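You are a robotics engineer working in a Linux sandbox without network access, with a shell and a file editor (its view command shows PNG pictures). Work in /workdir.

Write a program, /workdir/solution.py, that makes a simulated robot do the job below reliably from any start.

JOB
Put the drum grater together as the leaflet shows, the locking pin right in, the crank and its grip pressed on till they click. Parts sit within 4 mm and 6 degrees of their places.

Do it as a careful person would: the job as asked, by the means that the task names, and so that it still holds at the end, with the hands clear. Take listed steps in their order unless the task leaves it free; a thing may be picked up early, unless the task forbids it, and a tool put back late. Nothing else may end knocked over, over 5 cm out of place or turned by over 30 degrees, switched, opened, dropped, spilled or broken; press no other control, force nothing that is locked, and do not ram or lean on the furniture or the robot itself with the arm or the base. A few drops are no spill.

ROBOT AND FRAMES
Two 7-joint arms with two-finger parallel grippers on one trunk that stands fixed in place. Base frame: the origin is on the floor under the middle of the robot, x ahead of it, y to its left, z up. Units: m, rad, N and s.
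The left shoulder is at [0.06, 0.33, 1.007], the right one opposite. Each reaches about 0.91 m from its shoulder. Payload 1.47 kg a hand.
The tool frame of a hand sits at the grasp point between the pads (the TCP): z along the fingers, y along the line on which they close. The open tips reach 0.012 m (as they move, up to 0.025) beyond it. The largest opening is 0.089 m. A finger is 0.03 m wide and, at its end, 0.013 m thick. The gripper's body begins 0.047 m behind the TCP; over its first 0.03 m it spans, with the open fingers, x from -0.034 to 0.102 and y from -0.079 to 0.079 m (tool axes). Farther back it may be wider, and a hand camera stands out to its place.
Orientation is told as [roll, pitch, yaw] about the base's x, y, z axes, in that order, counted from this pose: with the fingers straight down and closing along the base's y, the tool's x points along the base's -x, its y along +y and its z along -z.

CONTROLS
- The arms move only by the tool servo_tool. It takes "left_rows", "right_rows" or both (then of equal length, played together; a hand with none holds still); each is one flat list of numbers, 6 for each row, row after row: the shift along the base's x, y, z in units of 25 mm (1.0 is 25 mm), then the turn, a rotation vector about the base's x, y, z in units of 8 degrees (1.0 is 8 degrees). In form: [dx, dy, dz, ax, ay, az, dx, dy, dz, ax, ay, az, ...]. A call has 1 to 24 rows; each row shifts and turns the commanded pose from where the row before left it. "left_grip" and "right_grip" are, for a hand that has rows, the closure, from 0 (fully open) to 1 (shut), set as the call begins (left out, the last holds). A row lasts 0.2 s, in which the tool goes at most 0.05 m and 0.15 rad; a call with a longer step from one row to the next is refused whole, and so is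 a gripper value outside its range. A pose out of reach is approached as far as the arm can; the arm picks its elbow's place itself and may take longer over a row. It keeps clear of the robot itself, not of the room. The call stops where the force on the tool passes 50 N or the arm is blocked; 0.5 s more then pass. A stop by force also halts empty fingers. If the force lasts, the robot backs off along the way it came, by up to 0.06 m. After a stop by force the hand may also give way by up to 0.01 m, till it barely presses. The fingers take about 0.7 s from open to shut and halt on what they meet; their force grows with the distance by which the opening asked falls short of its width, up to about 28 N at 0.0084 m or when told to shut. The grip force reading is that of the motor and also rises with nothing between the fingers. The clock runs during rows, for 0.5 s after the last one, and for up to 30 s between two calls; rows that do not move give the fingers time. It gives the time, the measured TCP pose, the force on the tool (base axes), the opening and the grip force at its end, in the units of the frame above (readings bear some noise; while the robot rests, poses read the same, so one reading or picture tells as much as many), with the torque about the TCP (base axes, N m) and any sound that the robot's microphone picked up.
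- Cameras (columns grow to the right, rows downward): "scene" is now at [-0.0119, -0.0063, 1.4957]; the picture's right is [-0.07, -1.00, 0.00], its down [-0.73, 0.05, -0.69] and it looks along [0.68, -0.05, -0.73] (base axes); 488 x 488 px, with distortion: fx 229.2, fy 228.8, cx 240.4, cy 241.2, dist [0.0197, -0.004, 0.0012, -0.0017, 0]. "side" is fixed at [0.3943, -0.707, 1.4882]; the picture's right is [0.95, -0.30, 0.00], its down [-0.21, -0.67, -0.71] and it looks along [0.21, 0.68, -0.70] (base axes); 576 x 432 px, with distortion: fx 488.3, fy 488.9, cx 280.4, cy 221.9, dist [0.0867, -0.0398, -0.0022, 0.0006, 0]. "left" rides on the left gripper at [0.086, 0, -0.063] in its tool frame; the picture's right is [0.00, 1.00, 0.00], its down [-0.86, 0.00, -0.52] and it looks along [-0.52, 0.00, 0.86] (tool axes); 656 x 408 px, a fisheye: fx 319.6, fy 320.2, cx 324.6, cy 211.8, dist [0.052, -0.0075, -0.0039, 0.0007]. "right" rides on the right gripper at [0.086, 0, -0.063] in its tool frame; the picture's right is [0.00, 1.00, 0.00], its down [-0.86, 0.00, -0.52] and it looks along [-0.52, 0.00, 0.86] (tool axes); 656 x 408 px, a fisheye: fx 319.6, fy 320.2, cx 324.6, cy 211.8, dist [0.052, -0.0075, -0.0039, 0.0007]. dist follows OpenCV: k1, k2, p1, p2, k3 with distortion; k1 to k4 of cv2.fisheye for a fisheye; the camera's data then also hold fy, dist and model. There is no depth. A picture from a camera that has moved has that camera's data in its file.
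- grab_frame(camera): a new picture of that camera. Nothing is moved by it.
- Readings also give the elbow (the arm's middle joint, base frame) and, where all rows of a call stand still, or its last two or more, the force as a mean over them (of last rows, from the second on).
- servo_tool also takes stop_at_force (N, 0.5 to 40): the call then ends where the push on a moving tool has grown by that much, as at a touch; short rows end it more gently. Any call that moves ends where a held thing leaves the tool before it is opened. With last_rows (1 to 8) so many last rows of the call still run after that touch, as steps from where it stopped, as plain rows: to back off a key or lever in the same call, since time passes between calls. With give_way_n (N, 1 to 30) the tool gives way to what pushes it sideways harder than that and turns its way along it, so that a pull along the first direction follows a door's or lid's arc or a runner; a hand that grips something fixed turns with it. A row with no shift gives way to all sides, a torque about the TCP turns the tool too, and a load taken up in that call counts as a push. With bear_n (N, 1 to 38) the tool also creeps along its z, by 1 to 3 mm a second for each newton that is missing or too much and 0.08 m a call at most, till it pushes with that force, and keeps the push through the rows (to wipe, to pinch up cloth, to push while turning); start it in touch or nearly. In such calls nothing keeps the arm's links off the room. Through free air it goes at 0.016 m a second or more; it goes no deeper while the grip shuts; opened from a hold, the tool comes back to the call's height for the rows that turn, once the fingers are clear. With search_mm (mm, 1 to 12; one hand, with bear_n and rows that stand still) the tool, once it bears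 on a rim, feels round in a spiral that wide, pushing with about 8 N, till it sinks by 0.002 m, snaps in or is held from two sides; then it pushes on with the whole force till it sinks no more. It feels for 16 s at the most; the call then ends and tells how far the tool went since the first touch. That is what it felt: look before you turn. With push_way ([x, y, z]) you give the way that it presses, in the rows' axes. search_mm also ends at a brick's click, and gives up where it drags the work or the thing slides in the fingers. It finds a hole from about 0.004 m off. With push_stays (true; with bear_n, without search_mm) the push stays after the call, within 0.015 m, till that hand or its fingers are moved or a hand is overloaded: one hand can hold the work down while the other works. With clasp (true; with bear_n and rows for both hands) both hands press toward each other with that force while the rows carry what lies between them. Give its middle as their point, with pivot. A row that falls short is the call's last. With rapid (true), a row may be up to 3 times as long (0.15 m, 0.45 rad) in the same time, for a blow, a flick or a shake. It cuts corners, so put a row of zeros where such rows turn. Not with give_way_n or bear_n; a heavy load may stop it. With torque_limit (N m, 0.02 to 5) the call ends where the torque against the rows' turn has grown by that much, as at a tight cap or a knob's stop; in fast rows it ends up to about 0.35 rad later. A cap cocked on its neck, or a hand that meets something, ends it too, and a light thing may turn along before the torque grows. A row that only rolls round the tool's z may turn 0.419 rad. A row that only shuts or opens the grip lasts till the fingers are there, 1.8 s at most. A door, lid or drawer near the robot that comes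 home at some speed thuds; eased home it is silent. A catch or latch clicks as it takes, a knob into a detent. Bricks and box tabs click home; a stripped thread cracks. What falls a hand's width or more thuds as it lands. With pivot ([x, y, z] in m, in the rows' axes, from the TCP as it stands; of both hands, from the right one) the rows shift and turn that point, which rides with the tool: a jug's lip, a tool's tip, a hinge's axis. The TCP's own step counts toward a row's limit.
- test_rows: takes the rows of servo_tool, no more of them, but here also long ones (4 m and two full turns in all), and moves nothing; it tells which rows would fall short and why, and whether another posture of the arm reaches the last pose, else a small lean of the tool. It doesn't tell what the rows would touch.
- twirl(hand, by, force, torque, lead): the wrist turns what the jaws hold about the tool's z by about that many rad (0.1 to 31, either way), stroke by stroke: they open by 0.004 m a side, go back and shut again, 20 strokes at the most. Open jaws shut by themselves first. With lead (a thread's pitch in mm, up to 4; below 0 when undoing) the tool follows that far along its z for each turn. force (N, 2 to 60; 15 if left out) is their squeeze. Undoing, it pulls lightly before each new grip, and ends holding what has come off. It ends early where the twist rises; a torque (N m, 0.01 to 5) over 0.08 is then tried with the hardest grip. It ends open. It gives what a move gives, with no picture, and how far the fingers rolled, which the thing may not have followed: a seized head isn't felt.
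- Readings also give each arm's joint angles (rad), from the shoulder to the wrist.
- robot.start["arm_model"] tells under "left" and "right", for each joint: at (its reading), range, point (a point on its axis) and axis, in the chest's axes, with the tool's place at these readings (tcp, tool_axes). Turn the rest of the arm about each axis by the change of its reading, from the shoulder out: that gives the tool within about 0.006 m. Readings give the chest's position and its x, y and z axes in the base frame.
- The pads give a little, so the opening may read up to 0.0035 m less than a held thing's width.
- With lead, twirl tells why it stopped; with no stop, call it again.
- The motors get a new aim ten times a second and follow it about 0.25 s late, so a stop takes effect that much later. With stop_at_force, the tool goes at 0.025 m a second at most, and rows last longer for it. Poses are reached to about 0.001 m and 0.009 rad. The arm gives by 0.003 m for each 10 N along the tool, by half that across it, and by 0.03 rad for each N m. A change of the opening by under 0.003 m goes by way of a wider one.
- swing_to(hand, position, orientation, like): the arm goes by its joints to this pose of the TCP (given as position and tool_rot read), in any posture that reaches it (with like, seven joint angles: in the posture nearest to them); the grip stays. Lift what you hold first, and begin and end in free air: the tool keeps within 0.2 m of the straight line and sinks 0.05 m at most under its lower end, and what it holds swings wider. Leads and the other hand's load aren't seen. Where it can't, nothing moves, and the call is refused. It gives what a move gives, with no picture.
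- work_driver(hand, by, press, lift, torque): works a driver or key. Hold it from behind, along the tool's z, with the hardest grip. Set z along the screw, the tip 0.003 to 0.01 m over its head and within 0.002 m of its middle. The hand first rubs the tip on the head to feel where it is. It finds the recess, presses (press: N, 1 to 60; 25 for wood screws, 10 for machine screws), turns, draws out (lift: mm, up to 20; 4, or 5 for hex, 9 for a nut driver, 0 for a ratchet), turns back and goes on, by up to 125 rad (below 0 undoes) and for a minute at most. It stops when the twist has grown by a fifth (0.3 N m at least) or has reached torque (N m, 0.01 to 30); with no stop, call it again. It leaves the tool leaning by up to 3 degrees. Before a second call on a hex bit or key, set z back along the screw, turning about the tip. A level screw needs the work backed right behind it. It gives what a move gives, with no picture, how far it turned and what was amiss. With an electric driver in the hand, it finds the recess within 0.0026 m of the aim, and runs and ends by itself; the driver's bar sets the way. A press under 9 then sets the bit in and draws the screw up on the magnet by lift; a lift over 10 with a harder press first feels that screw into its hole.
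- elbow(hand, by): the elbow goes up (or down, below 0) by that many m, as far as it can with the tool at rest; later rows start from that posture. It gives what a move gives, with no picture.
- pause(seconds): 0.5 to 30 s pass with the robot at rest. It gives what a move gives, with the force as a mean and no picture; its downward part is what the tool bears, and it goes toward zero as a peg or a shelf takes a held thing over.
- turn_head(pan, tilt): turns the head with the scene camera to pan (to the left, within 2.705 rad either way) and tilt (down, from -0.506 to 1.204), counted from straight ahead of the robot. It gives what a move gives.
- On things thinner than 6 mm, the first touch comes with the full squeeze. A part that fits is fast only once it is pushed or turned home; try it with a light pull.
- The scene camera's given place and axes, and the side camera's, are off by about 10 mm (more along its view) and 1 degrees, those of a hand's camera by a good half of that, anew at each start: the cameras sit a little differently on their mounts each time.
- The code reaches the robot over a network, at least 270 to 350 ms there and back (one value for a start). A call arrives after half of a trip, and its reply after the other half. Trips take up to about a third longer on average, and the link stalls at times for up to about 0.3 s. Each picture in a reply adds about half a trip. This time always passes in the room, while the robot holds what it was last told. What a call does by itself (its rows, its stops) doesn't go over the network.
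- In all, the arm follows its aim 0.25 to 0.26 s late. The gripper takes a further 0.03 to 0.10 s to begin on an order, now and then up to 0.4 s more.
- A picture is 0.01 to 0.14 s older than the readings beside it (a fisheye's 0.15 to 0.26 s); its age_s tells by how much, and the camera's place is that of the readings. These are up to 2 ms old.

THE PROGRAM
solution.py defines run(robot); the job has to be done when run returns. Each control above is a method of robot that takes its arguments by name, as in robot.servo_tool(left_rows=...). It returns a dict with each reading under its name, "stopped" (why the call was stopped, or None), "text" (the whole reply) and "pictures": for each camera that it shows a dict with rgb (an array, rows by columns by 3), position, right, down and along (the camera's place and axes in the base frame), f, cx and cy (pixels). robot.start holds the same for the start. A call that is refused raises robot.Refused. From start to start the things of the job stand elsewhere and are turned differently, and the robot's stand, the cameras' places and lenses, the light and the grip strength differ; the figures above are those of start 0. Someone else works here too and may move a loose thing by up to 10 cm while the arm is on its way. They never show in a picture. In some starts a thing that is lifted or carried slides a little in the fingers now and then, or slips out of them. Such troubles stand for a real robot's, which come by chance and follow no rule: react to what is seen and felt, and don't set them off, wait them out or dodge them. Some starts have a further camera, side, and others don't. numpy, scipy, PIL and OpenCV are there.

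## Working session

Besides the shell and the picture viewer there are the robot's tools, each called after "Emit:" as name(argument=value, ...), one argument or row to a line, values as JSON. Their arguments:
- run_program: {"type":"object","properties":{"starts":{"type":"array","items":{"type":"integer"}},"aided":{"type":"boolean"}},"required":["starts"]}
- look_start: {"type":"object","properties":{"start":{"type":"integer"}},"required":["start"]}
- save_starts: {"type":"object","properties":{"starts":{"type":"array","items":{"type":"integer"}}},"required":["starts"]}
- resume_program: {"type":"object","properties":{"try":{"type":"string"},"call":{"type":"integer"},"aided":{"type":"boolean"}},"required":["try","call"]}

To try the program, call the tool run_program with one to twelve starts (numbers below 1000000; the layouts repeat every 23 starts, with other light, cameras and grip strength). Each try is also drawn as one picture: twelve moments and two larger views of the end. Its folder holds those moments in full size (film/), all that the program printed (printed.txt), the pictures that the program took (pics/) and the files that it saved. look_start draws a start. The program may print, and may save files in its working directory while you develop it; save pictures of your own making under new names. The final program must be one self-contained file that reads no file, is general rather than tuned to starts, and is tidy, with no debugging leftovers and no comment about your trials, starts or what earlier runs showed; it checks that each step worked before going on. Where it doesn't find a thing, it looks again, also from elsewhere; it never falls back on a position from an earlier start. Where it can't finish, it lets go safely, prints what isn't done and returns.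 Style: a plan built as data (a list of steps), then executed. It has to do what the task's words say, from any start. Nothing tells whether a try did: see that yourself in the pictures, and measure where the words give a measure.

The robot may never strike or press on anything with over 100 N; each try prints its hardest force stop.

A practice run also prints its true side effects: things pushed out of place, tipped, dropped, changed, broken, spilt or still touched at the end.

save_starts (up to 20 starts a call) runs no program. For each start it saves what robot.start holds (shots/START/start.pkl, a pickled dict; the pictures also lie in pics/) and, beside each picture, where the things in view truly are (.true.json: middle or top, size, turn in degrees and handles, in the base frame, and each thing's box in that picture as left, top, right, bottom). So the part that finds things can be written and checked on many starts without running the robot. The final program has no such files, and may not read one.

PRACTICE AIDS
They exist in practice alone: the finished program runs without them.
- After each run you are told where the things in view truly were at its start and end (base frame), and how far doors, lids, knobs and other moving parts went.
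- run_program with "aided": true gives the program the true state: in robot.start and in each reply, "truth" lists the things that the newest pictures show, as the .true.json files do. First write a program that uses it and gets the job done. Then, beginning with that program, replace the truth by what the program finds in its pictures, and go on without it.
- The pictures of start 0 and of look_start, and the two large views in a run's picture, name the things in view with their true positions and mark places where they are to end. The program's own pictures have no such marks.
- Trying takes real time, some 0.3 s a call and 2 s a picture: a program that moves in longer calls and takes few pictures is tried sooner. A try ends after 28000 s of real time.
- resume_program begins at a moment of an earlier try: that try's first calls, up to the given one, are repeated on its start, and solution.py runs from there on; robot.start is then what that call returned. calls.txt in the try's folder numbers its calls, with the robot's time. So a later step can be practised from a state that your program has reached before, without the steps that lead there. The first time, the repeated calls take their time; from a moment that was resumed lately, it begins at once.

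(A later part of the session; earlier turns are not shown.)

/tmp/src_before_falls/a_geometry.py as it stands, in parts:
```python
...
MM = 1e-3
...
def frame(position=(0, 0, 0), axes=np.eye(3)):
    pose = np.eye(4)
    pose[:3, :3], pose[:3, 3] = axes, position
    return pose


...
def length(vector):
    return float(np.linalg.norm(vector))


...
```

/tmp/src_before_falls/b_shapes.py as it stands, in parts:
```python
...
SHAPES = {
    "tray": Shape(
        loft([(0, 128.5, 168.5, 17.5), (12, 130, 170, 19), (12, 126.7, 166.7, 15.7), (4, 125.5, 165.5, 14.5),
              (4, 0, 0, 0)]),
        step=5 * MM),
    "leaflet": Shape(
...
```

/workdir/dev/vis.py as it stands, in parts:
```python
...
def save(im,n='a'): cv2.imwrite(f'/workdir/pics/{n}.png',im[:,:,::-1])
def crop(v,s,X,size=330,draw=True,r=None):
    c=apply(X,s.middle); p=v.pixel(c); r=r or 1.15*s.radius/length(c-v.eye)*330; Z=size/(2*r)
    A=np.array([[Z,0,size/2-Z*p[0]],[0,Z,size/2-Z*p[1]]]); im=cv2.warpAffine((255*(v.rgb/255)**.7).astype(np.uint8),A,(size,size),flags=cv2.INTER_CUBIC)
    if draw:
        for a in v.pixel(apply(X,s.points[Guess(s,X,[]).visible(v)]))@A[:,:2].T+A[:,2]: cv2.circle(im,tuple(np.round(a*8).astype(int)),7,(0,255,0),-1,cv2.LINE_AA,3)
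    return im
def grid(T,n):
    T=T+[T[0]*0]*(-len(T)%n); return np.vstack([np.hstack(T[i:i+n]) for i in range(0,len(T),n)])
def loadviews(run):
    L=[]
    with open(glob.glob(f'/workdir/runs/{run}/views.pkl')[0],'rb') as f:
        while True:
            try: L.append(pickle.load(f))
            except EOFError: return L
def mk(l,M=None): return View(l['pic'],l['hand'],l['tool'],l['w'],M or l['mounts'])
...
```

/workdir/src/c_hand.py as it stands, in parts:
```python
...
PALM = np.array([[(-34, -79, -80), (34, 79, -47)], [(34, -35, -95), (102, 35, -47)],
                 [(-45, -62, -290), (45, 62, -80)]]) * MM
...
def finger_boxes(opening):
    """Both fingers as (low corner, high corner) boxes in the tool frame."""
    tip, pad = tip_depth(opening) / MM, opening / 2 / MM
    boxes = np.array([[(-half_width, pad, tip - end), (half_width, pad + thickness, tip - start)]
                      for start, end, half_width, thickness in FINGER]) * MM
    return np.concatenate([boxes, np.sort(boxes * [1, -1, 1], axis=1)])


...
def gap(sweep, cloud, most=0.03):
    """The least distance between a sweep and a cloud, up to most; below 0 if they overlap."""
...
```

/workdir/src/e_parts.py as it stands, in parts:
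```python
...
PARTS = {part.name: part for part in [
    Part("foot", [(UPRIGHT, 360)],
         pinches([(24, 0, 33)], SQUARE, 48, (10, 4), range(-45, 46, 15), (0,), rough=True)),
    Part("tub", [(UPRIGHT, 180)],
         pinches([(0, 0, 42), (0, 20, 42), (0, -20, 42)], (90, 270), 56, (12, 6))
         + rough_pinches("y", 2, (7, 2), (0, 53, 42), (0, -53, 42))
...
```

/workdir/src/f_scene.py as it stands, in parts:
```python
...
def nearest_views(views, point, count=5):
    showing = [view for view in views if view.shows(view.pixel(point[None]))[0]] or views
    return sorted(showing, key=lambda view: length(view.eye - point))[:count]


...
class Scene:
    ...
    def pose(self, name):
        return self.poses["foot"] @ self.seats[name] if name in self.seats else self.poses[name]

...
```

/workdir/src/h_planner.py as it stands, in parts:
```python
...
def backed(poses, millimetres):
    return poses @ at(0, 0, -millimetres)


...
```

```bash
cd /workdir; grep -l "slipped" runs/*/printed.txt | xargs grep -c slipped; ls runs | tail -30 | tr '\n' ' '; dev/L 030_start70 | sed -n '/insert grip/,$p' | cut -c1-170 | head -150
```

```text
runs/027_start51/printed.txt:2
runs/029_start63/printed.txt:1
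runs/030_start66/printed.txt:1
runs/030_start67/printed.txt:1
runs/030_start68/printed.txt:1
runs/030_start69/printed.txt:1
024_start46 024_start47 024_start54 024_start57 025_start47 025_start57 026_start57 027_start47 027_start48 027_start49 027_start50 027_start51 027_start52 027_start53 027_start55 027_start56 027_start58 027_start59 027_start60 028_start50 029_start61 029_start62 029_start63 029_start64 029_start65 030_start66 030_start67 030_start68 030_start69 030_start70 277 567s insert grip
277 567s next_move grip -> 
277 567s approach 
278 581s . elbow rx0 p[ 646.5 -182.7 935.5] F[-0.2 -0.5 0.7] w89.0 T[0. 0. 0.] 
280 586s . servo rx15 p[ 629.4 -537.1 838.6] F[ 0.2 1.1 -1.2] w36.7 T[ 2. 0. -3.] 
282 587s in_place grip -> True score0.72 seen90 err[-0.7 0.3 -0.3] yaw-1.6 up[ 0. 0. 10.] tilt90 
282 587s confirm grip -> True err[-0.6 0.1 -0.3] yaw-1.8 up[ 0. -0. 10.] tilt90 
282 587s take 
282 587s reach_down right 
283 592s . servo rx15 p[ 628.4 -517.4 777.6] F[ 0.1 -0.5 0. ] w36.7 sf7 
285 593s in_place grip -> True score0.65 seen94 err[-0.7 0.3 -0.3] yaw-2.1 up[ 0. -0. 10.] tilt90 
286 595s . servo rx1 p[ 628.4 -517.6 777.8] F[-0.7 0. -0.3] w23.2 T[-1. -1. -2.] 
287 596s . servo rx3 p[ 627.7 -517.9 797.2] F[ 0.1 -0.4 0.4] w23.2 T[-1. 0. 3.] 
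287 596s carry 
288 598s . elbow rx0 p[ 628. -517.7 797.5] F[ 0.2 -0.4 -0.5] w23.2 T[4. 1. 0.] 
290 602s . servo rx16 p[ 624.5 -218.4 849.3] F[-0.4 0.6 0.1] w23.2 T[ 1. -4. -1.] 
290 602s line_up grip
292 604s fit_held grip -> score0.58 d[ 0.1 0.1 -0.2] r[-0.1 -1.4 -0.2] err[-0.7 -0.1 0.5] yaw15.5 up[-0.1 0.2 10. ] tilt89 
292 604s sight_seat grip -> d[ 0.2 -0.2 0.1] foot err[-0.9 1. 0.8] yaw-0.9 up[-0. -0. 10.] tilt0 
292 604s home_in grip right 
293 609s . servo rx18 p[ 623.3 -176.4 849.1] F[-0.4 -0.8 0. ] w23.2 T[ 1. -1. -3.] sf7 
294 610s . servo rx2 p[ 623.9 -174.2 849.1] F[ 0.3 -0.9 -0.3] w23.2 T[-1. 2. 1.] sf7 
295 612s . servo rx2 p[ 623.8 -173. 850.2] F[ 0.6 -2.1 2. ] w23.2 T[ 5. 1. -12.] sf7 heard: snap
295 612s hang_crank right
296 615s . servo rx11 p[ 636. -176.9 845.4] F[ 0.9 -0.2 2.1] w23.2 T[17. 3. -9.] sf12 
296 615s release right
297 616s . servo rx1 p[ 635.9 -176.8 844.2] F[ 0.4 -0.7 1.4] w39.6 
298 618s . servo rx8 p[ 615.6 -193.8 903.4] F[ 1.1 0.3 -1.2] w39.6 
300 620s sight_part grip -> off2.1 merit0.66 est[-2.3 1.7 0.9] true[-3.1 -1.8 -0.3] tilt90
300 620s inspect grip -> True
300 620s press drum right in
302 625s . servo rx17 p[ 467.8 -411. 1009.7] F[ 0.2 0.2 -0.1] w39.6 
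303 626s . elbow lx0 p[ 466.2 412.3 1008.8] F[ 0.1 0.5 -0.8] w62.0 
305 631s . servo lx16 p[631.2 25.6 960.4] F[-0.3 0.1 0.7] w88.9 
307 632s sight_seat drum right in -> d[0.5 0.4 0.1] foot err[-0.3 1.7 0.8] yaw-1.5 up[-0. -0. 10.] tilt0 
308 635s . servo lx1 p[630.7 25.7 959.8] F[-0.2 -0.5 -0.1] w0.0 
308 635s home_in drum right in left 
309 640s . servo lx24 p[630.7 5.4 917.5] F[-0.1 0.6 0.3] w0.0 sf5 
310 642s . servo lx1 p[630.8 4.5 917.7] F[0.9 0.8 0.5] w0.0 sf5 
311 643s . servo lx2 p[630.5 2.5 917.8] F[0.2 1.1 1.1] w0.0 sf5 
312 644s . servo lx2 p[631.1 1.3 918.3] F[-0.7 0.6 0.2] w0.0 sf5 
313 645s . servo lx2 p[631.1 -0.6 919.4] F[-0.2 0.8 1.7] w0.0 sf5 
314 646s . servo lx2 p[631.5 -2.8 918.5] F[-0.3 1.7 0.3] w0.0 sf5 
315 648s . servo lx2 p[631.3 -3.8 919.2] F[-1.1 3.6 1.6] w0.0 sf5 
316 650s . servo lx9 p[630.1 27.1 918.6] F[0.2 0.9 0.4] w0.0 
316 650s press pin right in
317 652s . elbow lx0 p[630.2 26.8 918.6] F[0.2 0.2 0. ] w0.0 
319 656s . servo lx17 p[ 468. 413.2 1008. ] F[ 0.7 0.3 -0.2] w0.0 
320 657s . elbow rx0 p[ 467.7 -410.2 1010.3] F[ 0.1 -0.1 0.7] w39.6 
322 664s . servo rx24 p[ 530.6 -121.3 1009.3] F[-0.2 -0.1 -0.4] w88.9 
323 666s . servo rx9 p[539.8 -84.3 891.1] F[ 0.3 -0.2 -0.5] w88.9 
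325 668s sight_seat pin right in -> d[ 0.3 -1. 0. ] foot err[ 0.3 -0.6 0.8] yaw-0.7 up[-0. -0. 10.] tilt0 
326 670s . servo rx1 p[539.7 -84.2 890.8] F[-0.4 -0.6 -0.5] w0.1 
326 670s home_in pin right in right 
327 676s . servo rx24 p[559.5 -85.2 851.8] F[ 0.5 -0.4 -0.2] w0.1 sf5 
328 677s . servo rx2 p[562.4 -84.9 852. ] F[-2. -0.1 0.4] w0.1 sf5 
329 678s . servo rx2 p[563. -85.2 852.3] F[-3.5 -1. 2.4] w0.1 sf5 
330 680s . servo rx6 p[541.7 -85.7 852. ] F[ 0.2 -0.8 0.4] w0.1 
330 680s insert hopper
330 680s next_move hopper -> 
330 680s approach 
331 682s . elbow rx0 p[541.8 -85.7 851.9] F[-0.3 0. 0. ] w0.1 
333 688s . servo rx24 p[ 754.3 -377.7 883.3] F[0.9 0.7 0.6] w72.0 
334 689s . servo rx2 p[ 754.3 -377.3 844.9] F[-0.4 0.5 0.1] w72.0 
336 690s in_place hopper -> True score0.69 seen312 err[-0. 0.2 -0. ] yaw-0.3 up[ 0. 0. 10.] tilt0 
336 690s confirm hopper -> True err[ 0.1 0.2 -0. ] yaw-0.3 up[ 0. 0. 10.] tilt0 
336 690s take 
336 690s reach_down right 
337 695s . servo rx15 p[ 759.3 -360. 781.3] F[0.1 1.3 0.1] w72.0 sf7 
339 697s in_place hopper -> True score0.57 seen220 err[-0.3 -0.9 -0. ] yaw-0.4 up[ 0. 0. 10.] tilt0 
340 699s . servo rx1 p[ 759.2 -360. 781.6] F[-0.2 -0.2 0.1] w57.9 
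341 700s . servo rx3 p[ 758.8 -359.7 801.2] F[-0.1 0.3 -0.5] w57.9 
341 700s carry 
342 702s . elbow rx0 p[ 759.4 -359.8 802.1] F[ 1.2 0.3 -0.6] w57.9 
344 707s . servo rx18 p[635.8 -79.8 995.1] F[-0.7 0. 0. ] w57.9 
344 707s line_up hopper
346 708s fit_held hopper -> score0.58 d[-0.4 -0.5 -0. ] r[-0.2 1.4 0.3] err[-0.5 -0.7 0.7] yaw-0.1 up[ 0.2 -0. 10. ] tilt0 
346 708s sight_seat hopper -> d[0.2 0.3 0. ] foot err[-0.6 0.6 0.8] yaw-0.4 up[-0. -0. 10.] tilt0 
346 708s home_in hopper right 
347 714s . servo rx15 p[638. -78.3 965.1] F[ 0.2 -0.6 4. ] w57.9 sf6 
347 714s release right
348 714s . servo rx1 p[638.2 -78.8 965.2] F[-0.3 -0.8 3.7] w57.9 
349 716s . servo rx1 p[637.7 -79.2 965.1] F[-0.2 0.5 1. ] w57.9 
350 717s . servo rx1 p[637.7 -79.5 964.3] F[-0.1 0.8 0.2] w74.3 
351 719s . servo rx7 p[ 639.6 -94.6 1029.5] F[ 0.2 -0.1 0.9] w74.3 
353 721s sight_part hopper -> off1.7 merit0.63 est[1.3 1.1 0.2] true[ 0.2 0.9 -0. ] tilt0
353 721s inspect hopper -> True
353 721s insert pusher
353 721s next_move pusher -> 
353 721s approach 
355 728s . servo rx24 p[ 812.2 -347.2 882.1] F[-1.4 0.3 0.2] w37.2 
357 729s in_place pusher -> True score0.66 seen104 err[-0.3 -1. 0. ] yaw1.9 up[-0. -0. 10.] tilt0 
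357 729s confirm pusher -> True err[-0.3 -0.9 0. ] yaw1.4 up[-0. -0. 10.] tilt0 
357 729s take 
357 729s reach_down right 
358 734s . servo rx14 p[ 843.6 -357.5 825.8] F[-0.4 0.1 0.2] w37.2 sf7 
360 735s in_place pusher -> True score0.68 seen115 err[-0.4 -1.1 0. ] yaw1.0 up[ 0. -0. 10.] tilt0 
361 737s . servo rx1 p[ 843.1 -358.4 825.8] F[ 0.3 1.1 -0.1] w34.9 
362 739s . servo rx1 p[ 843.1 -358.4 825.8] F[0.3 1.5 0.2] w36.8 
363 740s . servo rx1 p[ 842.2 -357.2 827.1] F[ 0. 0.2 -0.3] w36.8 
364 741s . servo rx1 p[ 842.3 -357.3 827. ] F[-0.5 0.8 0.3] w34.7 
365 742s . servo rx1 p[ 842.2 -357.3 827. ] F[-0.3 -0.3 0.2] w36.8 
366 744s . servo rx1 p[ 842.2 -357.3 827.8] F[ 0.1 -0.8 0.1] w36.8 
367 746s . servo rx7 p[ 812. -347.4 882. ] F[-0.1 0.4 0.2] w36.8 
368 747s . servo rx4 p[ 813. -347.5 942.2] F[0.2 0.7 0.8] w88.8 
370 749s in_place pusher -> True score0.75 seen104 err[-0.2 -0.6 0. ] yaw1.1 up[-0. -0. 10.] tilt0 
370 749s confirm pusher -> True err[-0.2 -0.1 0. ] yaw1.1 up[ 0. -0. 10.] tilt0 
370 749s next_move pusher -> 
370 749s approach 
371 751s . elbow rx0 p[ 813.2 -348. 942.5] F[ 0. -0.8 -0.7] w88.8 
373 758s . servo rx24 p[ 813.3 -348.5 943.5] F[ 0.3 -0.9 -0.5] w37.2 
374 759s . servo rx4 p[ 812.5 -348.1 884.7] F[-0.6 -0.6 0. ] w37.2 
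376 761s in_place pusher -> True score0.70 seen188 err[ 0.8 -1. 0. ] yaw1.2 up[ 0. -0. 10.] tilt0 
376 761s confirm pusher -> True err[-0.2 -0.3 0. ] yaw2.3 up[-0. -0. 10.] tilt0 
376 761s take 
376 761s reach_down right 
377 765s . servo rx14 p[ 843.3 -357.2 825.9] F[ 0.4 0.2 -0.3] w37.2 sf7 
379 767s in_place pusher -> True score0.60 seen175 err[-1. -0.3 0. ] yaw1.7 up[ 0. 0. 10.] tilt0 
380 768s . servo rx1 p[ 843.2 -357.3 826.1] F[0.7 0.6 0. ] w34.9 
381 770s . servo rx1 p[ 843.2 -357.3 826.1] F[ 0.1 -0.4 1.3] w36.8 
382 771s . servo rx1 p[ 842. -357.5 827.4] F[0.6 0.2 0.4] w36.8 
383 772s . servo rx1 p[ 841.9 -357.4 827.2] F[-0.4 0.4 -0.2] w34.6 
384 774s . servo rx1 p[ 841.9 -357.4 827.2] F[ 0. -0.5 -0.3] w36.3 
385 775s . servo rx1 p[ 841.9 -357.4 828.2] F[-0.3 -0.1 0. ] w36.3 
386 777s . servo rx7 p[ 812.1 -347.2 882.7] F[ 0.3 0.1 -0.1] w36.3 
387 779s . servo rx4 p[ 814.3 -348.2 943.6] F[-0.2 -0.4 -0.2] w88.9 
389 780s in_place pusher -> True score0.77 seen168 err[ 0.6 -0.5 0. ] yaw0.9 up[-0. -0. 10.] tilt0 
389 780s confirm pusher -> True err[-0.4 0.3 1.4] yaw0.6 up[-0. -0.1 10. ] tilt0 
389 780s next_move pusher -> 
389 780s approach 
390 783s . elbow rx0 p[ 813.8 -348.1 943.1] F[-0.6 0. -0.5] w88.9 
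392 789s . servo rx24 p[ 806.4 -368.3 907.5] F[0.1 0.1 0. ] w36.3 
393 790s . servo rx1 p[ 806.6 -367.9 889. ] F[ 0.1 -0.1 0.1] w36.3 
395 792s in_place pusher -> True score0.75 seen104 err[ 0.3 -0.2 1.4] yaw0.2 up[-0. -0.1 10. ] tilt0 
395 792s confirm pusher -> True err[-0.1 0.1 1.4] yaw0.0 up[-0. -0.1 10. ] tilt0 
395 792s take 
395 792s reach_down right 
396 797s . servo rx15 p[ 840.3 -360.3 831.9] F[ 0. -0.2 -0.3] w36.3 sf7 
398 798s in_place pusher -> True score0.60 seen106 err[ 0.4 -0.3 1.4] yaw-0.1 up[-0. -0.1 10. ] tilt0 
399 800s . servo rx1 p[ 840.1 -360.1 831.8] F[0.1 0.7 0.8] w23.4 
400 802s . servo rx3 p[ 840.1 -360.8 851. ] F[ 0.5 0.1 -0.2] w23.4 
400 802s carry 
402 807s . servo rx20 p[ 629.6 -82.9 1062.7] F[0. 0. 0.6] w23.4 
402 807s line_up pusher
404 808s fit_held pusher -> score0.50 d[1.2 0.3 0.1] r[-0.3 -0. -0.3] err[0. 0.2 1.9] yaw0.2 up[-0.1 0. 10. ] tilt1 
404 808s sight_seat pusher -> d[ 0. -0.2 -0. ] foot err[ 0.6 -0.2 0.8] yaw-0.5 up[-0. -0. 10.] tilt0 
404 808s home_in pusher right 
405 815s . servo rx22 p[627.7 -86.1 995.9] F[-0.1 0.5 0. ] w23.4 sf5 
405 815s release right
406 816s . servo rx1 p[627.5 -86.3 994.8] F[-0.7 -0.5 -0.8] w39.3 
```

View /workdir/runs/030_start70/film.png

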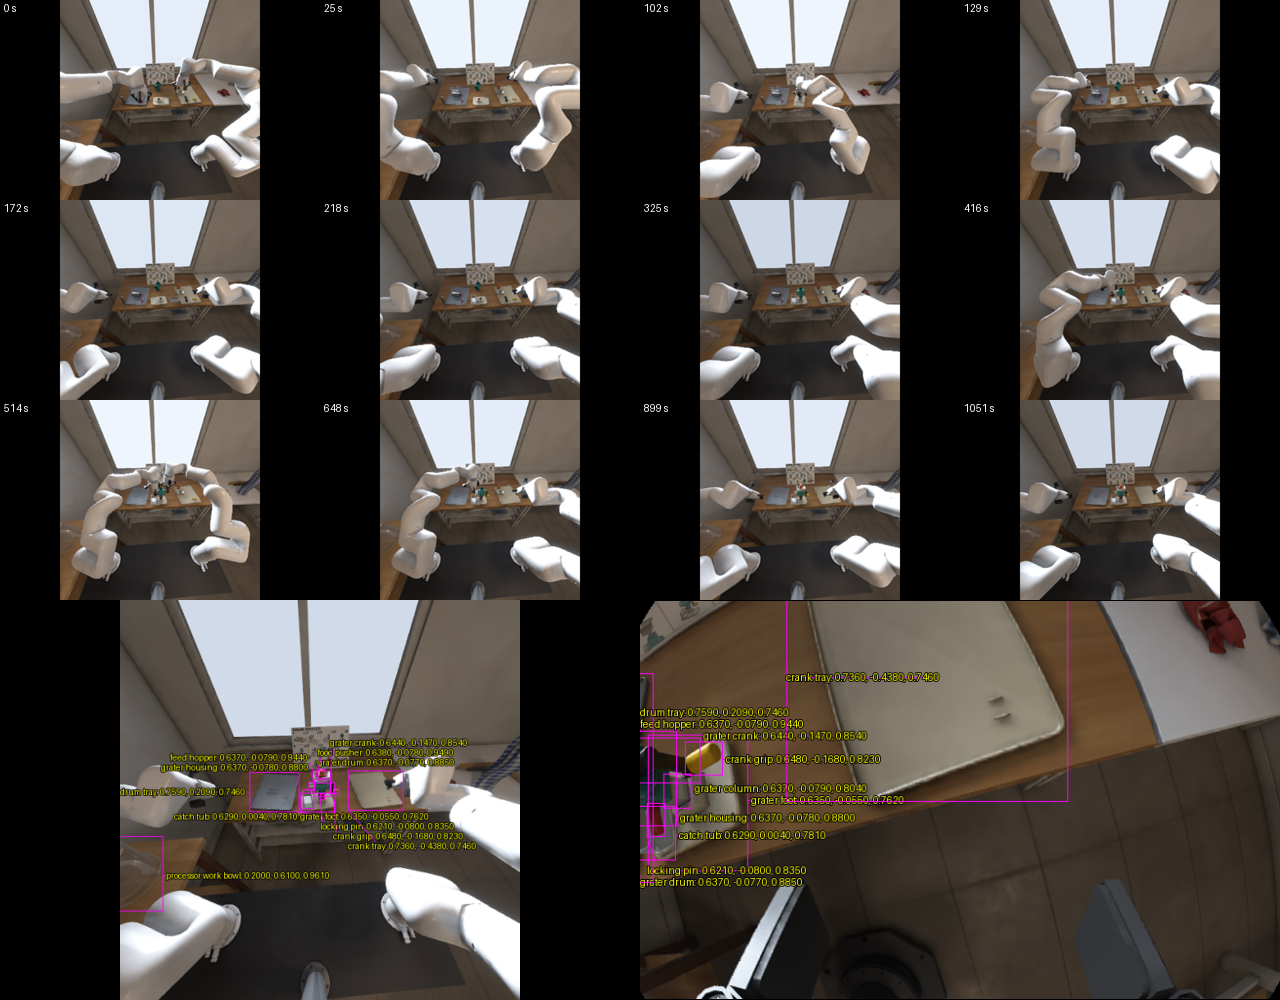

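```bash
cd /workdir; dev/L 030_start70 | sed -n '/^405.*release/,$p' | grep -v "servo\|elbow" | cut -c1-170 | head -60; echo; dev/L 030_start69 | sed -n '/FORCED/,$p' | grep -v "elbow\|find [^p]" | cut -c1-170 | head -30; cat runs/027_start51/printed.txt; grep -n "left the tool\|slipped" runs/027_start51/log.txt runs/029_start63/log.txt | cut -c1-250
```

```text
405 815s release right
409 820s sight_part pusher -> off6.0 merit0.75 est[2. 0.3 5.7] true[ 1.2 0.8 -0. ] tilt2
409 820s inspect pusher -> False
409 820s side_views right
418 835s sight_part pusher -> off0.0 merit0.00 est[ 0. -0. -0.] true[ 1.2 0.8 -0. ] tilt2
418 835s inspect pusher -> False
418 835s SETBACK the pusher does not sit right
418 835s review pusher
418 835s let_go
418 835s survey 
454 875s find pusher -> 0.52 err[ 0.9 -3.5 5.7] yaw-2.2 up[-0.2 -0.4 10. ] tilt2 
454 875s side_views left right
478 932s sight_part pusher -> off0.0 merit0.00 est[-0. -0. 0.] true[ 1.2 0.8 -0. ] tilt2
478 932s inspect pusher 0.52 -> False
478 932s insert pusher
478 932s next_move pusher -> 
478 932s approach 
482 940s in_place pusher -> True score0.62 seen117 err[ 1.4 -0.2 5.7] yaw-1.6 up[-0.2 -0.4 10. ] tilt2 
482 940s confirm pusher -> True err[ 0.3 -0.4 0.8] yaw-1.3 up[-0.1 -0.2 10. ] tilt2 
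482 940s take 
482 940s reach_down right 
485 949s in_place pusher -> False score0.52 seen143 err[ 0.6 -0.4 0.8] yaw-0.9 up[-0.1 -0.2 10. ] tilt2 
489 955s in_place pusher -> True score0.75 seen114 err[ 0.2 -0.2 0.8] yaw-1.1 up[-0.1 -0.2 10. ] tilt2 
489 955s confirm pusher -> True err[ 0.2 -0.3 0.8] yaw-1.1 up[-0.1 -0.2 10. ] tilt2 
489 955s next_move pusher -> 
489 955s approach 
493 960s in_place pusher -> True score0.74 seen138 err[0.2 0.3 0.8] yaw-0.3 up[-0.1 -0.2 10. ] tilt2 
493 960s confirm pusher -> True err[ 0.2 -0.1 0.8] yaw-0.8 up[-0.1 -0.2 10. ] tilt2 
493 960s take 
493 960s reach_down right 
496 968s in_place pusher -> True score0.51 seen140 err[0.6 0.3 0.8] yaw0.6 up[-0.1 -0.2 10. ] tilt2 
498 972s carry 
500 974s line_up pusher
502 976s fit_held pusher -> score0.50 d[1.2 0.5 0.3] r[-0.5 -0.6 -1.3] err[-0.1 0.3 2.2] yaw0.0 up[ 0.2 0. 10. ] tilt1 
502 976s sight_seat pusher -> d[0.3 0.4 0. ] foot err[-0.4 0.4 0.8] yaw-0.5 up[-0. -0. 10.] tilt0 
502 976s home_in pusher right 
503 982s release right
507 987s sight_part pusher -> off3.3 merit0.72 est[-0.3 1.6 2.8] true[-0.8 1. -0. ] tilt2
507 987s inspect pusher -> True
507 987s check last look
507 987s side_views left right
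529 1023s sight_part tub -> off1.1 merit0.75 est[-0.2 -0.9 -0.6] true[-1.3 -0.8 0. ] tilt0
529 1023s inspect tub -> True
529 1023s sight_part pin -> off1.5 merit0.71 est[ 0.5 -1.4 -0.4] true[-0.3 -1.1 -0.5] tilt92
529 1023s inspect pin -> True
529 1023s sight_part drum -> off2.6 merit0.55 est[-2.5 -0. -0.7] true[-1.9 0.1 -0.6] tilt90
529 1023s inspect drum -> True
529 1023s sight_part crank -> off1.8 merit0.41 est[-1.7 1.9 -0.3] true[-2.7 0.9 -0.3] tilt90
529 1023s inspect crank -> True
529 1023s sight_part grip -> off0.5 merit0.63 est[-1.2 4. 0.1] true[-1.7 3.1 -0.3] tilt90
529 1023s inspect grip -> True
529 1023s sight_part hopper -> off0.5 merit0.80 est[ 0.1 -0.2 0.4] true[ 0.1 -0.1 -0. ] tilt0
529 1023s inspect hopper -> True
529 1023s let_go
532 1050s END 806 MB 186 s cpu

185 431s FORCED DROP pin at [621.7 225.6 838.5]
186 433s . servo lx3 p[589.4 222.5 924.7] F[-0.9 -1.1 -0.3] w27.7 
187 434s . servo lx1 p[589.7 222.4 924.8] F[ 0.7 -0.6 -0.6] w0.2 
187 434s SETBACK the part slipped in the left hand
187 434s review pin
187 434s let_go
187 434s survey 
190 440s . servo lx19 p[464. 207.8 985.1] F[-0.7 -0.4 0.6] w89.0 rx19 p[ 462.8 -209.3 986.4] F[-0.3 -0.1 -0.7] w88.5 
197 447s . servo lx7 p[ 644.7 221.4 1002.7] F[0.1 0.6 0.8] w89.0 rx7 p[ 646.2 -219.2 1003.1] F[ 0.9 -0.2 -0.1] w88.5 
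204 455s . servo lx11 p[724.8 302.2 977. ] F[ 0. -0.3 0.3] w89.0 rx11 p[ 724.9 -303.7 975.9] F[-0.3 0.6 -0.8] w88.5 
212 464s . servo lx8 p[639. 509. 977.8] F[0. 0.8 0.4] w89.0 rx8 p[ 638.1 -507.7 976.9] F[ 0. -0.2 0.5] w88.5 
220 473s . servo lx8 p[486.6 328. 979.3] F[ 0. 0.3 -0.1] w89.0 rx8 p[ 486.9 -328.7 982.6] F[-0.6 0.5 -0.4] w88.5 
223 474s find pin -> 0.70 err[ 0. 0.4 -0.2] yaw1.6 up[ 0. -0. 10.] tilt90 
223 474s find pusher -> 0.74 err[ 1.3 -0.3 0. ] yaw0.2 up[ 0. -0. 10.] tilt0 
223 474s insert pin
223 474s SETBACK no grasp takes the pin to its place
223 474s review pin
223 474s let_go
223 474s survey 
224 499s unwind left -76.36 0.09
226 501s . servo lx7 p[ 534.7 331.8 1020.4] F[ 0.3 0.1 -0.6] w89.0 
228 506s . swing lx0 p[ 535.5 331. 1019.7] F[ 0. -0.2 0.2] w89.0 
232 512s . servo lx15 p[ 559.2 190. 1012.5] F[ 0.6 -0.2 -0.8] w89.0 rx15 p[ 560.4 -190.8 1011.3] F[ 0.1 -0.4 -0.5] w88.5 
236 516s unwind left -12.43 0.09
238 519s . servo lx6 p[ 535.8 329.5 1021.2] F[-0.6 0.2 0.4] w89.0 
240 523s . swing lx0 p[ 535.2 330.5 1019.7] F[-0.7 0.6 0.8] w89.0 
244 528s . servo lx11 p[ 688.3 164.9 1008.8] F[-0.5 0.3 -0.1] w89.0 rx11 p[ 689.1 -164.3 1009.2] F[-0.1 -0.3 1.4] w88.5 
248 532s unwind left -3.55 0.09
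250 536s . servo lx8 p[ 535.8 329.3 1021. ] F[-0.2 -0.1 0.2] w89.0 
252 540s . swing lx0 p[ 535.1 331. 1020.1] F[-0.1 -0.1 0.2] w89.0 
Setback with the column: the part slipped out of the fingers
Setback with the column: the part slipped out of the fingers
Setback with the column: the column is not where it was
Setback with the column: the column was not found
Setback with the column: the column is not where it was
Setback with the column: the column was not found
Not done: column, housing, pin, drum, crank, grip, hopper, pusher, last look
runs/027_start51/log.txt:98: 77   201s     . servo lx18 p[762.7 173.5 941.6] F[-0.1 -0.4 -0.2] w0.1  stopped in row 7 (left hand): the held thing left the tool
runs/027_start51/log.txt:99: 77   201s     SETBACK the part slipped out of the fingers
runs/027_start51/log.txt:147:125   312s     . servo lx18 p[757.  163.5 944.4] F[ 0.  -1.6  1.4] w0.0  stopped in row 7 (left hand): the held thing left the tool
runs/027_start51/log.txt:148:125   312s     SETBACK the part slipped out of the fingers
runs/029_start63/log.txt:380:285   616s     . servo lx19 p[748.9 -13.9 985.5] F[ 0.   0.6 -1.9] w0.0  stopped in row 10 (left hand): the held thing left the tool
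runs/029_start63/log.txt:381:285   616s     SETBACK the part slipped in the left hand
```

```bash
cd /workdir; cat dev/sv.py; cat dev/vis.py | head -70; for s in 66 67 68 69; do echo == $s; grep -n "FORCED" -A60 runs/030_start$s/log.txt | grep "FORCED\|view#\|find" | head -24 | sed -e 's/  */ /g' | cut -c1-140 | grep -v "find \(dru\|cra\|gri\|pus\)" | tr '\n' '|'; echo; done
```

```text
from vis import *
# sv.py run Z draw idx...
L=loadviews(sys.argv[1]); Z=int(sys.argv[2]); save(grid([shot(L[int(i)],Z,sys.argv[3]=='1') for i in sys.argv[4:]],2 if Z==1 else 1))
import sys,pickle,glob,time
for f in sorted(glob.glob('/workdir/src/[a-i]_*.py')): exec(compile(open(f).read(),f,'exec'))
np.set_printoptions(precision=1,suppress=True,linewidth=170)
def loadlog(s): return pickle.load(open(glob.glob(f'/workdir/runs/0[12][90]_start{s}/log.pkl')[0],'rb'))
def truths(L):
    T={t['name']:t for l in L for t in l['truth']}; X={}
    for name,t in T.items():
        n=name.split()[-1]; c=np.array(t['centre'])
        if n=='pin': X[n]=frame(c)@rz(t['yaw']+90)
        elif n=='drum': X[n]=frame(c)@rz(T['drum tray']['yaw'])
        elif n=='grip': X[n]=frame(c)@rz(T['crank tray']['yaw'])
        elif n=='crank': X[n]=frame(c)@rz(t['yaw']-90)@rx(90)
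        elif n=='tray': X[name]=frame([c[0],c[1],0.74])@rz(t['yaw'])
        elif n in SHAPES: X[n]=frame([c[0],c[1],t['foot_top_z'][0]])@rz(t['yaw'])
    return X
def getviews(L):
    M={h:np.eye(4) for h in HANDS}
    return M,[View(l['pic'],l['hand'],l['tool'],l['w'],M) for l in L]
def shp(n): return SHAPES[n.split()[-1]]
def overlay(v,items,Z=2,mask=True):
    im=cv2.resize((255*(v.rgb/255)**.75).astype(np.uint8),None,fx=Z,fy=Z,interpolation=cv2.INTER_CUBIC)
    if mask: im[cv2.resize(v.free,None,fx=Z,fy=Z,interpolation=cv2.INTER_NEAREST)==0,1]//=2
    for s,X in items:
        i=Guess(s,X,[]).visible(v)
        for a in (v.pixel(apply(X,s.points[i]))+.5)*Z-.5: cv2.circle(im,tuple(np.round(a*8).astype(int)),6,(0,255,0),-1,cv2.LINE_AA,3)
    return im
def save(im,n='a'): cv2.imwrite(f'/workdir/pics/{n}.png',im[:,:,::-1])
def crop(v,s,X,size=330,draw=True,r=None):
    c=apply(X,s.middle); p=v.pixel(c); r=r or 1.15*s.radius/length(c-v.eye)*330; Z=size/(2*r)
    A=np.array([[Z,0,size/2-Z*p[0]],[0,Z,size/2-Z*p[1]]]); im=cv2.warpAffine((255*(v.rgb/255)**.7).astype(np.uint8),A,(size,size),flags=cv2.INTER_CUBIC)
    if draw:
        for a in v.pixel(apply(X,s.points[Guess(s,X,[]).visible(v)]))@A[:,:2].T+A[:,2]: cv2.circle(im,tuple(np.round(a*8).astype(int)),7,(0,255,0),-1,cv2.LINE_AA,3)
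    return im
def grid(T,n):
    T=T+[T[0]*0]*(-len(T)%n); return np.vstack([np.hstack(T[i:i+n]) for i in range(0,len(T),n)])
def loadviews(run):
    L=[]
    with open(glob.glob(f'/workdir/runs/{run}/views.pkl')[0],'rb') as f:
        while True:
            try: L.append(pickle.load(f))
            except EOFError: return L
def mk(l,M=None): return View(l['pic'],l['hand'],l['tool'],l['w'],M or l['mounts'])
def scene_of(l):
    S=Scene(l['mounts']); S.poses,S.seats=dict(l['poses']),dict(l['seats']); return S
def shot(l,Z=1,draw=True):
    v=mk(l); S=scene_of(l); items=[(shape_of(n),S.pose(n)) for n in {*S.poses,*S.seats} if n not in [a for a,_ in l['loads'].values()] and n in PARTS]
    items+=[(SHAPES[n],v.tool@h) for hand,(n,h) in l['loads'].items() if hand==v.hand]
    im=overlay(v,items if draw else [],Z,False); cv2.putText(im,f"{l['n']} {l['tag']}",(5,15),0,.5,(255,255,0),1); return im
== 66
95: 75 168s FORCED DROP tub at [636. 102.9 791.2]|104- 83 179s view#18 left|105- 84 179s view#19 right|109- 91 188s view#20 left|110- 92 188s view#21 right|112- 97 194s view#22 left|113- 98 194s view#23 right|116-104 201s view#24 left|117-105 201s view#25 right|121-112 211s view#26 left|122-113 211s view#27 right|123-113 211s find tub -> 0.60 err[-169.7 -344.1 -12.2] yaw-9.4 up[-9.9 0.6 -1.3] tilt32 (truth of 113) [14s]|124-113 211s find column -> 0.58 err[0.3 0.6 0. ] yaw0.8 up[ 0. -0. 10.] tilt0 (truth of 113) [4s]|125-113 211s find housing -> 0.77 err[ 0. -0.6 -0. ] yaw-0.4 up[-0. -0. 10.] tilt0 (truth of 113) [4s]|126-113 211s find pin -> 0.61 err[ 0.7 -1.6 -0.2] yaw-2.7 up[ 0. 0. 10.] tilt90 (truth of 113) [2s]|130-113 211s find hopper -> 0.78 err[-0.5 -0.5 0. ] yaw-0.4 up[ 0. 0. 10.] tilt0 (truth of 113) [2s]|143-125 261s view#28 right|154-134 284s view#29 right|
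== 67
105: 83 193s FORCED DROP column at [516.9 84.4 839. ]|114- 91 207s view#19 left|115- 92 207s view#20 right|118- 98 215s view#21 left|119- 99 215s view#22 right|122-105 223s view#23 left|123-106 223s view#24 right|127-113 232s view#25 left|128-114 232s view#26 right|132-121 241s view#27 left|133-122 241s view#28 right|134-122 241s find column -> 0.62 err[-113.4 -358. -91.1] yaw-17.1 up[-9.6 -2.7 -0.8] tilt105 (truth of 122) [8s]|135-122 241s find housing -> 0.69 err[ 0.8 -0.5 -0. ] yaw0.3 up[-0. 0. 10.] tilt0 (truth of 122) [5s]|136-122 241s find pin -> 0.71 err[ 0.2 -0.9 -0.2] yaw-1.6 up[-0. 0. 10.] tilt90 (truth of 122) [2s]|140-122 241s find hopper -> 0.72 err[ 0.7 -0.3 0. ] yaw-0.4 up[ 0. 0. 10.] tilt0 (truth of 122) [1s]|150-129 282s view#29 left|151-130 282s view#30 right|155-137 291s view#31 left|156-138 291s view#32 right|160-145 300s view#33 left|
== 68
208:157 369s FORCED DROP housing at [ 596.1 -269.8 822.6]|217-165 380s view#34 left|218-166 380s view#35 right|221-172 387s view#36 left|222-173 387s view#37 right|225-179 394s view#38 left|226-180 394s view#39 right|229-186 401s view#40 left|230-187 401s view#41 right|234-194 409s view#42 left|235-195 409s view#43 right|236-195 409s find housing -> 0.00 [14s]|237-195 409s find pin -> 0.63 err[ 0.3 -0.7 -0.2] yaw-2.2 up[ 0. 0. 10.] tilt90 (truth of 195) [2s]|241-195 409s find hopper -> 0.79 err[-0.6 -0.4 -0. ] yaw0.1 up[ 0. -0. 10.] tilt0 (truth of 195) [1s]|248-203 451s view#44 left|250-207 456s view#45 left|254-214 469s view#46 right|256-218 474s view#47 right|267-225 487s view#48 left|268-226 487s view#49 right|
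== 69
244:185 431s FORCED DROP pin at [621.7 225.6 838.5]|252-192 441s view#36 left|253-193 441s view#37 right|256-199 448s view#38 left|257-200 448s view#39 right|260-206 456s view#40 left|261-207 456s view#41 right|265-214 465s view#42 left|266-215 465s view#43 right|270-222 474s view#44 left|271-223 474s view#45 right|272-223 474s find pin -> 0.70 err[ 0. 0.4 -0.2] yaw1.6 up[ 0. -0. 10.] tilt90 (truth of 223) [3s]|276-223 474s find hopper -> 0.73 err[ 1.3 -0. 0. ] yaw-0.1 up[-0. 0. 10.] tilt0 (truth of 223) [1s]|290-234 514s view#46 left|291-235 514s view#47 right|299-246 530s view#48 left|300-247 530s view#49 right|
```

```bash
cd /workdir/dev; cat > t40.py <<'E'
from vis import *
T=[]
for run,name,idx in (('030_start66','tub',range(18,28)),('030_start67','column',range(19,29)),('030_start68','housing',range(34,44)),('030_start69','pin',range(36,46))):
    L=loadviews(run); V=[mk(L[i]) for i in idx]
    t=[t for i in idx for t in L[i]['truth'] if t['name'].split()[-1]==name][-1]; print(t)
    c=np.array(t['centre']); X=frame(c-SHAPES[name].middle)
    for v in nearest_views(V,c,3): T.append(crop(v,SHAPES[name],X,330,False,r=0.13/length(c-v.eye)*330))
save(grid(T,3))
E
python t40.py
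```

```text
{'name': 'catch tub', 'centre': [0.633, 0.127, 0.773], 'size': [0.056, 0.108, 0.05], 'yaw': -104.0, 'tilt': 32, 'foot_top_z': [0.737, 0.809]}
{'name': 'grater column', 'centre': [0.512, 0.077, 0.82], 'size': [0.03, 0.03, 0.096], 'yaw': 0.0, 'tilt': 105, 'foot_top_z': [0.794, 0.847]}
{'name': 'grater housing', 'centre': [0.461, -0.222, 0.796], 'size': [0.088, 0.058, 0.12], 'yaw': 159.0, 'tilt': 134, 'foot_top_z': [0.723, 0.869]}
{'name': 'locking pin', 'centre': [0.639, 0.19, 0.752], 'size': [0.015, 0.015, 0.082], 'yaw': -74.0, 'tilt': 90, 'foot_top_z': [0.741, 0.762]}
```

View /workdir/pics/a.png

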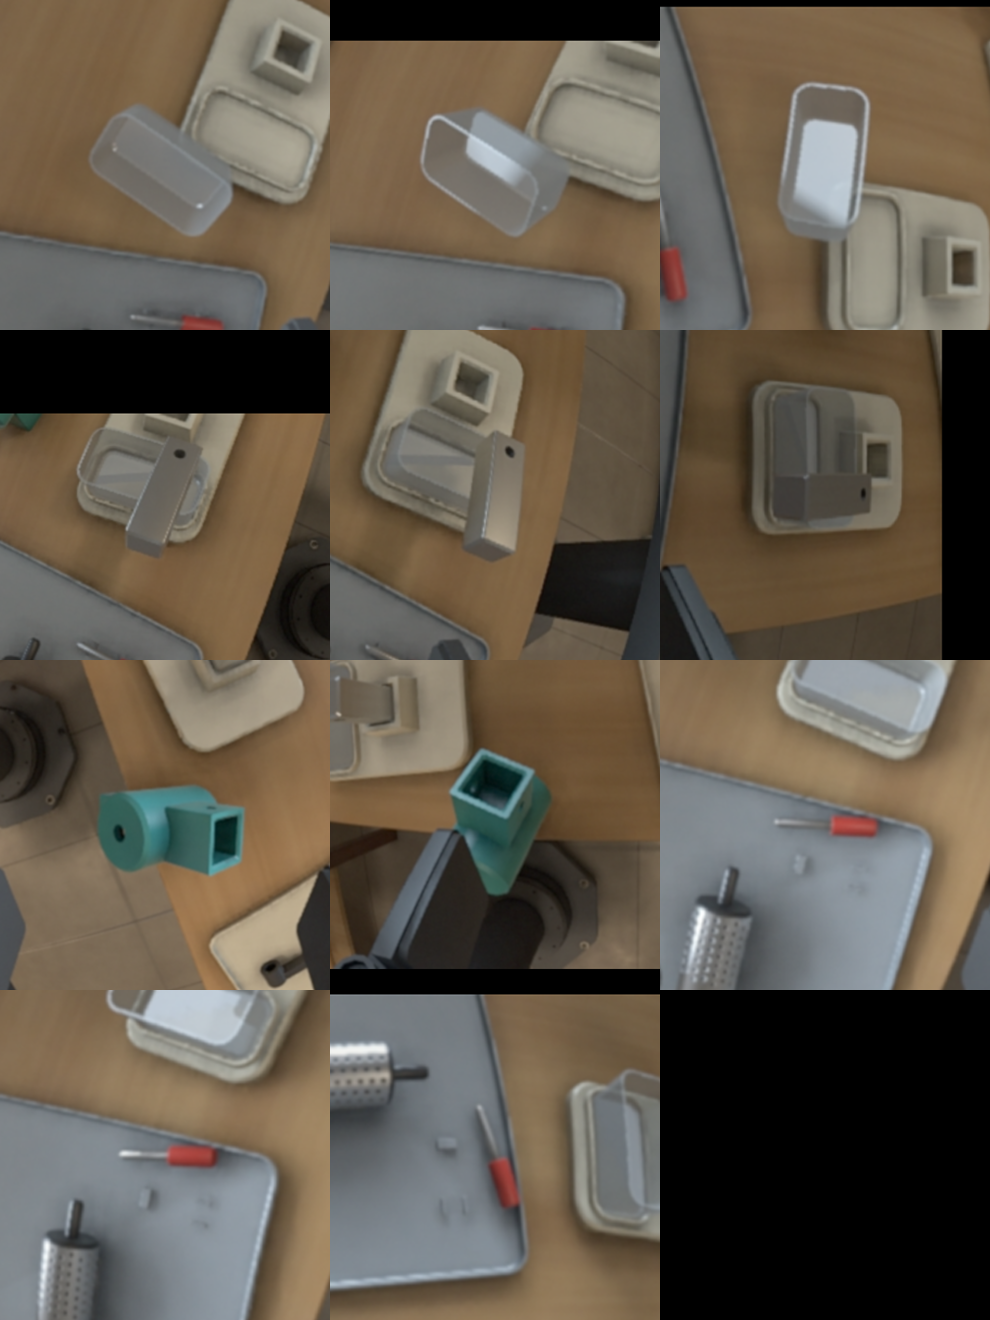

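```bash
cd /workdir/dev; cat ed.py; cat > t41.py <<'E'
from vis import *
for n,p in PARTS.items():
    bad=[]
    for i,g in enumerate(p.grasps):
        if g.rough: continue
        opened=gap([(np.array([backed(g.pose,b) for b in (65,40,20,0)]),np.concatenate([finger_boxes(g.opening),PALM]))],p.shape.cloud)
        if opened<MM or g.pose[2,2]>-0.45: continue
        shut=gap([(g.pose[None],finger_boxes(g.width+4*MM))],p.shape.cloud)
        bad.append((round(np.degrees(np.arccos(-g.pose[2,2]))),round(g.cost,1),round(shut*1e3,1)))
    print(n,sorted(set(bad)))
E
python t41.py | cut -c1-900
```

```text
def sub(f,a,b):
    import glob
    f=glob.glob('/workdir/src/'+f+'_*.py')[0] if len(f)==1 else '/workdir/'+f
    s=open(f).read(); assert s.count(a)==1,(f,a,s.count(a)); open(f,'w').write(s.replace(a,b))
def between(f,a,b,new):
    import glob
    f=glob.glob('/workdir/src/'+f+'_*.py')[0] if len(f)==1 else '/workdir/'+f
    s=open(f).read(); assert s.count(a)==1,(f,a,s.count(a)); i=s.index(a); j=s.index(b,i+1) if b else len(s); open(f,'w').write(s[:i]+new+s[j:])
foot []
tub [(0, 0.0, np.float64(1.7)), (0, 0.6, np.float64(1.7)), (0, 0.7, np.float64(1.7)), (0, 1.3, np.float64(1.7)), (15, 0.0, np.float64(1.7)), (15, 0.6, np.float64(1.7)), (15, 0.7, np.float64(1.7)), (15, 1.3, np.float64(1.7)), (30, 0.0, np.float64(1.7)), (30, 0.6, np.float64(1.7)), (30, 0.7, np.float64(1.7)), (30, 1.3, np.float64(1.7)), (45, 0.0, np.float64(1.7)), (45, 0.6, np.float64(1.7)), (45, 0.7, np.float64(1.7)), (45, 1.3, np.float64(1.7)), (60, 0.0, np.float64(1.7)), (60, 0.6, np.float64(1.7)), (60, 0.7, np.float64(1.7)), (60, 1.3, np.float64(1.7))]
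column [(0, 0.0, np.float64(2.0)), (0, 1.1, np.float64(1.9)), (0, 1.1, np.float64(2.0)), (0, 1.6, np.float64(1.9)), (0, 1.6, np.float64(2.0)), (15, 0.0, np.float64(1.9)), (15, 0.0, np.float64(2.0)), (15, 1.1, np.float64(1.9)), (15, 1.1, np.float64(2.0)), (15, 1.6, np.float64(1.9)), (15, 1.6, np.float64(2.0)), (30, 0.0, np.float64(1.9)), (30, 0.0, np.float64(2.0)), (30, 1.1, np.float64(2.0)), (30, 1.6, np.float64(1.9)), (30, 1.6, np.float64(2.0)), (45, 0.0, np.float64(1.9)), (45, 0.0, np.float64(2.0)), (45, 1.1, np.float64(1.9)), (45, 1.1, np.float64(2.0)), (45, 1.6, np.float64(1.9)), (45, 1.6, np.float64(2.0)), (60, 0.0, np.float64(1.9)), (60, 0.0, np.float64(2.0)), (60, 1.1, np.float64(1.9)), (60, 1.1, np.float64(2.0)), (60, 1.6, np.float64(1.9)), (60, 1.6, np.float64(2.0))]
housing [(0, 0.0, np.float64(2.0)), (0, 0.1, np.float64(2.0)), (0, 0.6, np.float64(2.0)), (0, 0.7, np.float64(2.0)), (15, 0.0, np.float64(2.0)), (15, 0.1, np.float64(2.0)), (15, 0.6, np.float64(2.0)), (15, 0.7, np.float64(2.0)), (30, 0.0, np.float64(0.4)), (30, 0.0, np.float64(0.5)), (30, 0.0, np.float64(2.0)), (30, 0.1, np.float64(2.0)), (30, 0.6, np.float64(2.0)), (30, 0.7, np.float64(2.0)), (45, 0.0, np.float64(2.0)), (45, 0.1, np.float64(2.0)), (45, 0.6, np.float64(2.0)), (45, 0.7, np.float64(2.0)), (60, 0.0, np.float64(2.0)), (60, 0.1, np.float64(1.2)), (60, 0.1, np.float64(1.3)), (60, 0.1, np.float64(2.0)), (60, 0.6, np.float64(2.0)), (60, 0.7, np.float64(2.0))]
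pin [(0, 1.0, np.float64(2.0)), (18, 0.0, np.float64(2.1)), (18, 1.0, np.float64(2.0)), (18, 1.0, np.float64(2.1))]
drum [(0, 0.0, np.float64(1.9)), (0, 1.0, np.float64(1.9)), (15, 0.0, np.float64(1.9)), (15, 1.0, np.float64(1.9)), (30, 1.0, np.float64(1.9)), (45, 1.0, np.float64(1.9))]
crank []
grip [(0, 1.0, np.float64(1.9)), (15, 0.0, np.float64(1.9)), (15, 1.0, np.float64(1.9))]
hopper [(0, 0.0, np.float64(1.8)), (0, 0.4, np.float64(1.8)), (0, 0.6, np.float64(1.8)), (0, 1.0, np.float64(1.8)), (15, 0.0, np.float64(1.8)), (15, 0.4, np.float64(1.8)), (15, 0.6, np.float64(1.8)), (15, 1.0, np.float64(1.8)), (30, 0.0, np.float64(1.8)), (30, 0.4, np.float64(1.8)), (30, 0.6, np.float64(1.8)), (30, 1.0, np.float64(1.8)), (45, 0.0, np.float64(1.8)), (45, 0.4, np.float64(1.8)), (45, 0.6, np.float64(1.8)), (45, 1.0, np.float64(1.8)), (60, 0.0, np.float64(1.8)), (60, 0.4, np.float64(1.8)), (60, 0.6, np.float64(1.8)), (60, 1.0, np.float64(1.8))]
pusher [(0, 0.0, np.float64(2.0)), (0, 0.0, np.float64(2.1)), (0, 0.6, np.float64(2.0)), (0, 0.6, np.float64(2.1)), (0, 0.6, np.float64(2.2)), (15, 0.0, np.float64(1.7)), (15, 0.0, np.float64(1.8)), (15, 0.6, np.float64(2.0)), (15, 0.6, np.float64(2.1)), (15, 0.6, np.float64(2.2)), (30, 0.0, np.float64(-0.6)), (30, 0.6, np.float64(2.0)), (30, 0.6, np.float64(2.1)), (30, 0.6, np.float64(2.2)), (45, 0.0, np.float64(-1.0)), (45, 0.6, np.float64(1.0)), (45, 0.6, np.float64(1.7)), (60, 0.0, np.float64(-0.8)), (60, 0.6, np.float64(0.1)), (60, 0.6, np.float64(0.4)), (60, 0.6, np.float64(0.5)), (60, 0.6, np.float64(0.7))]
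```

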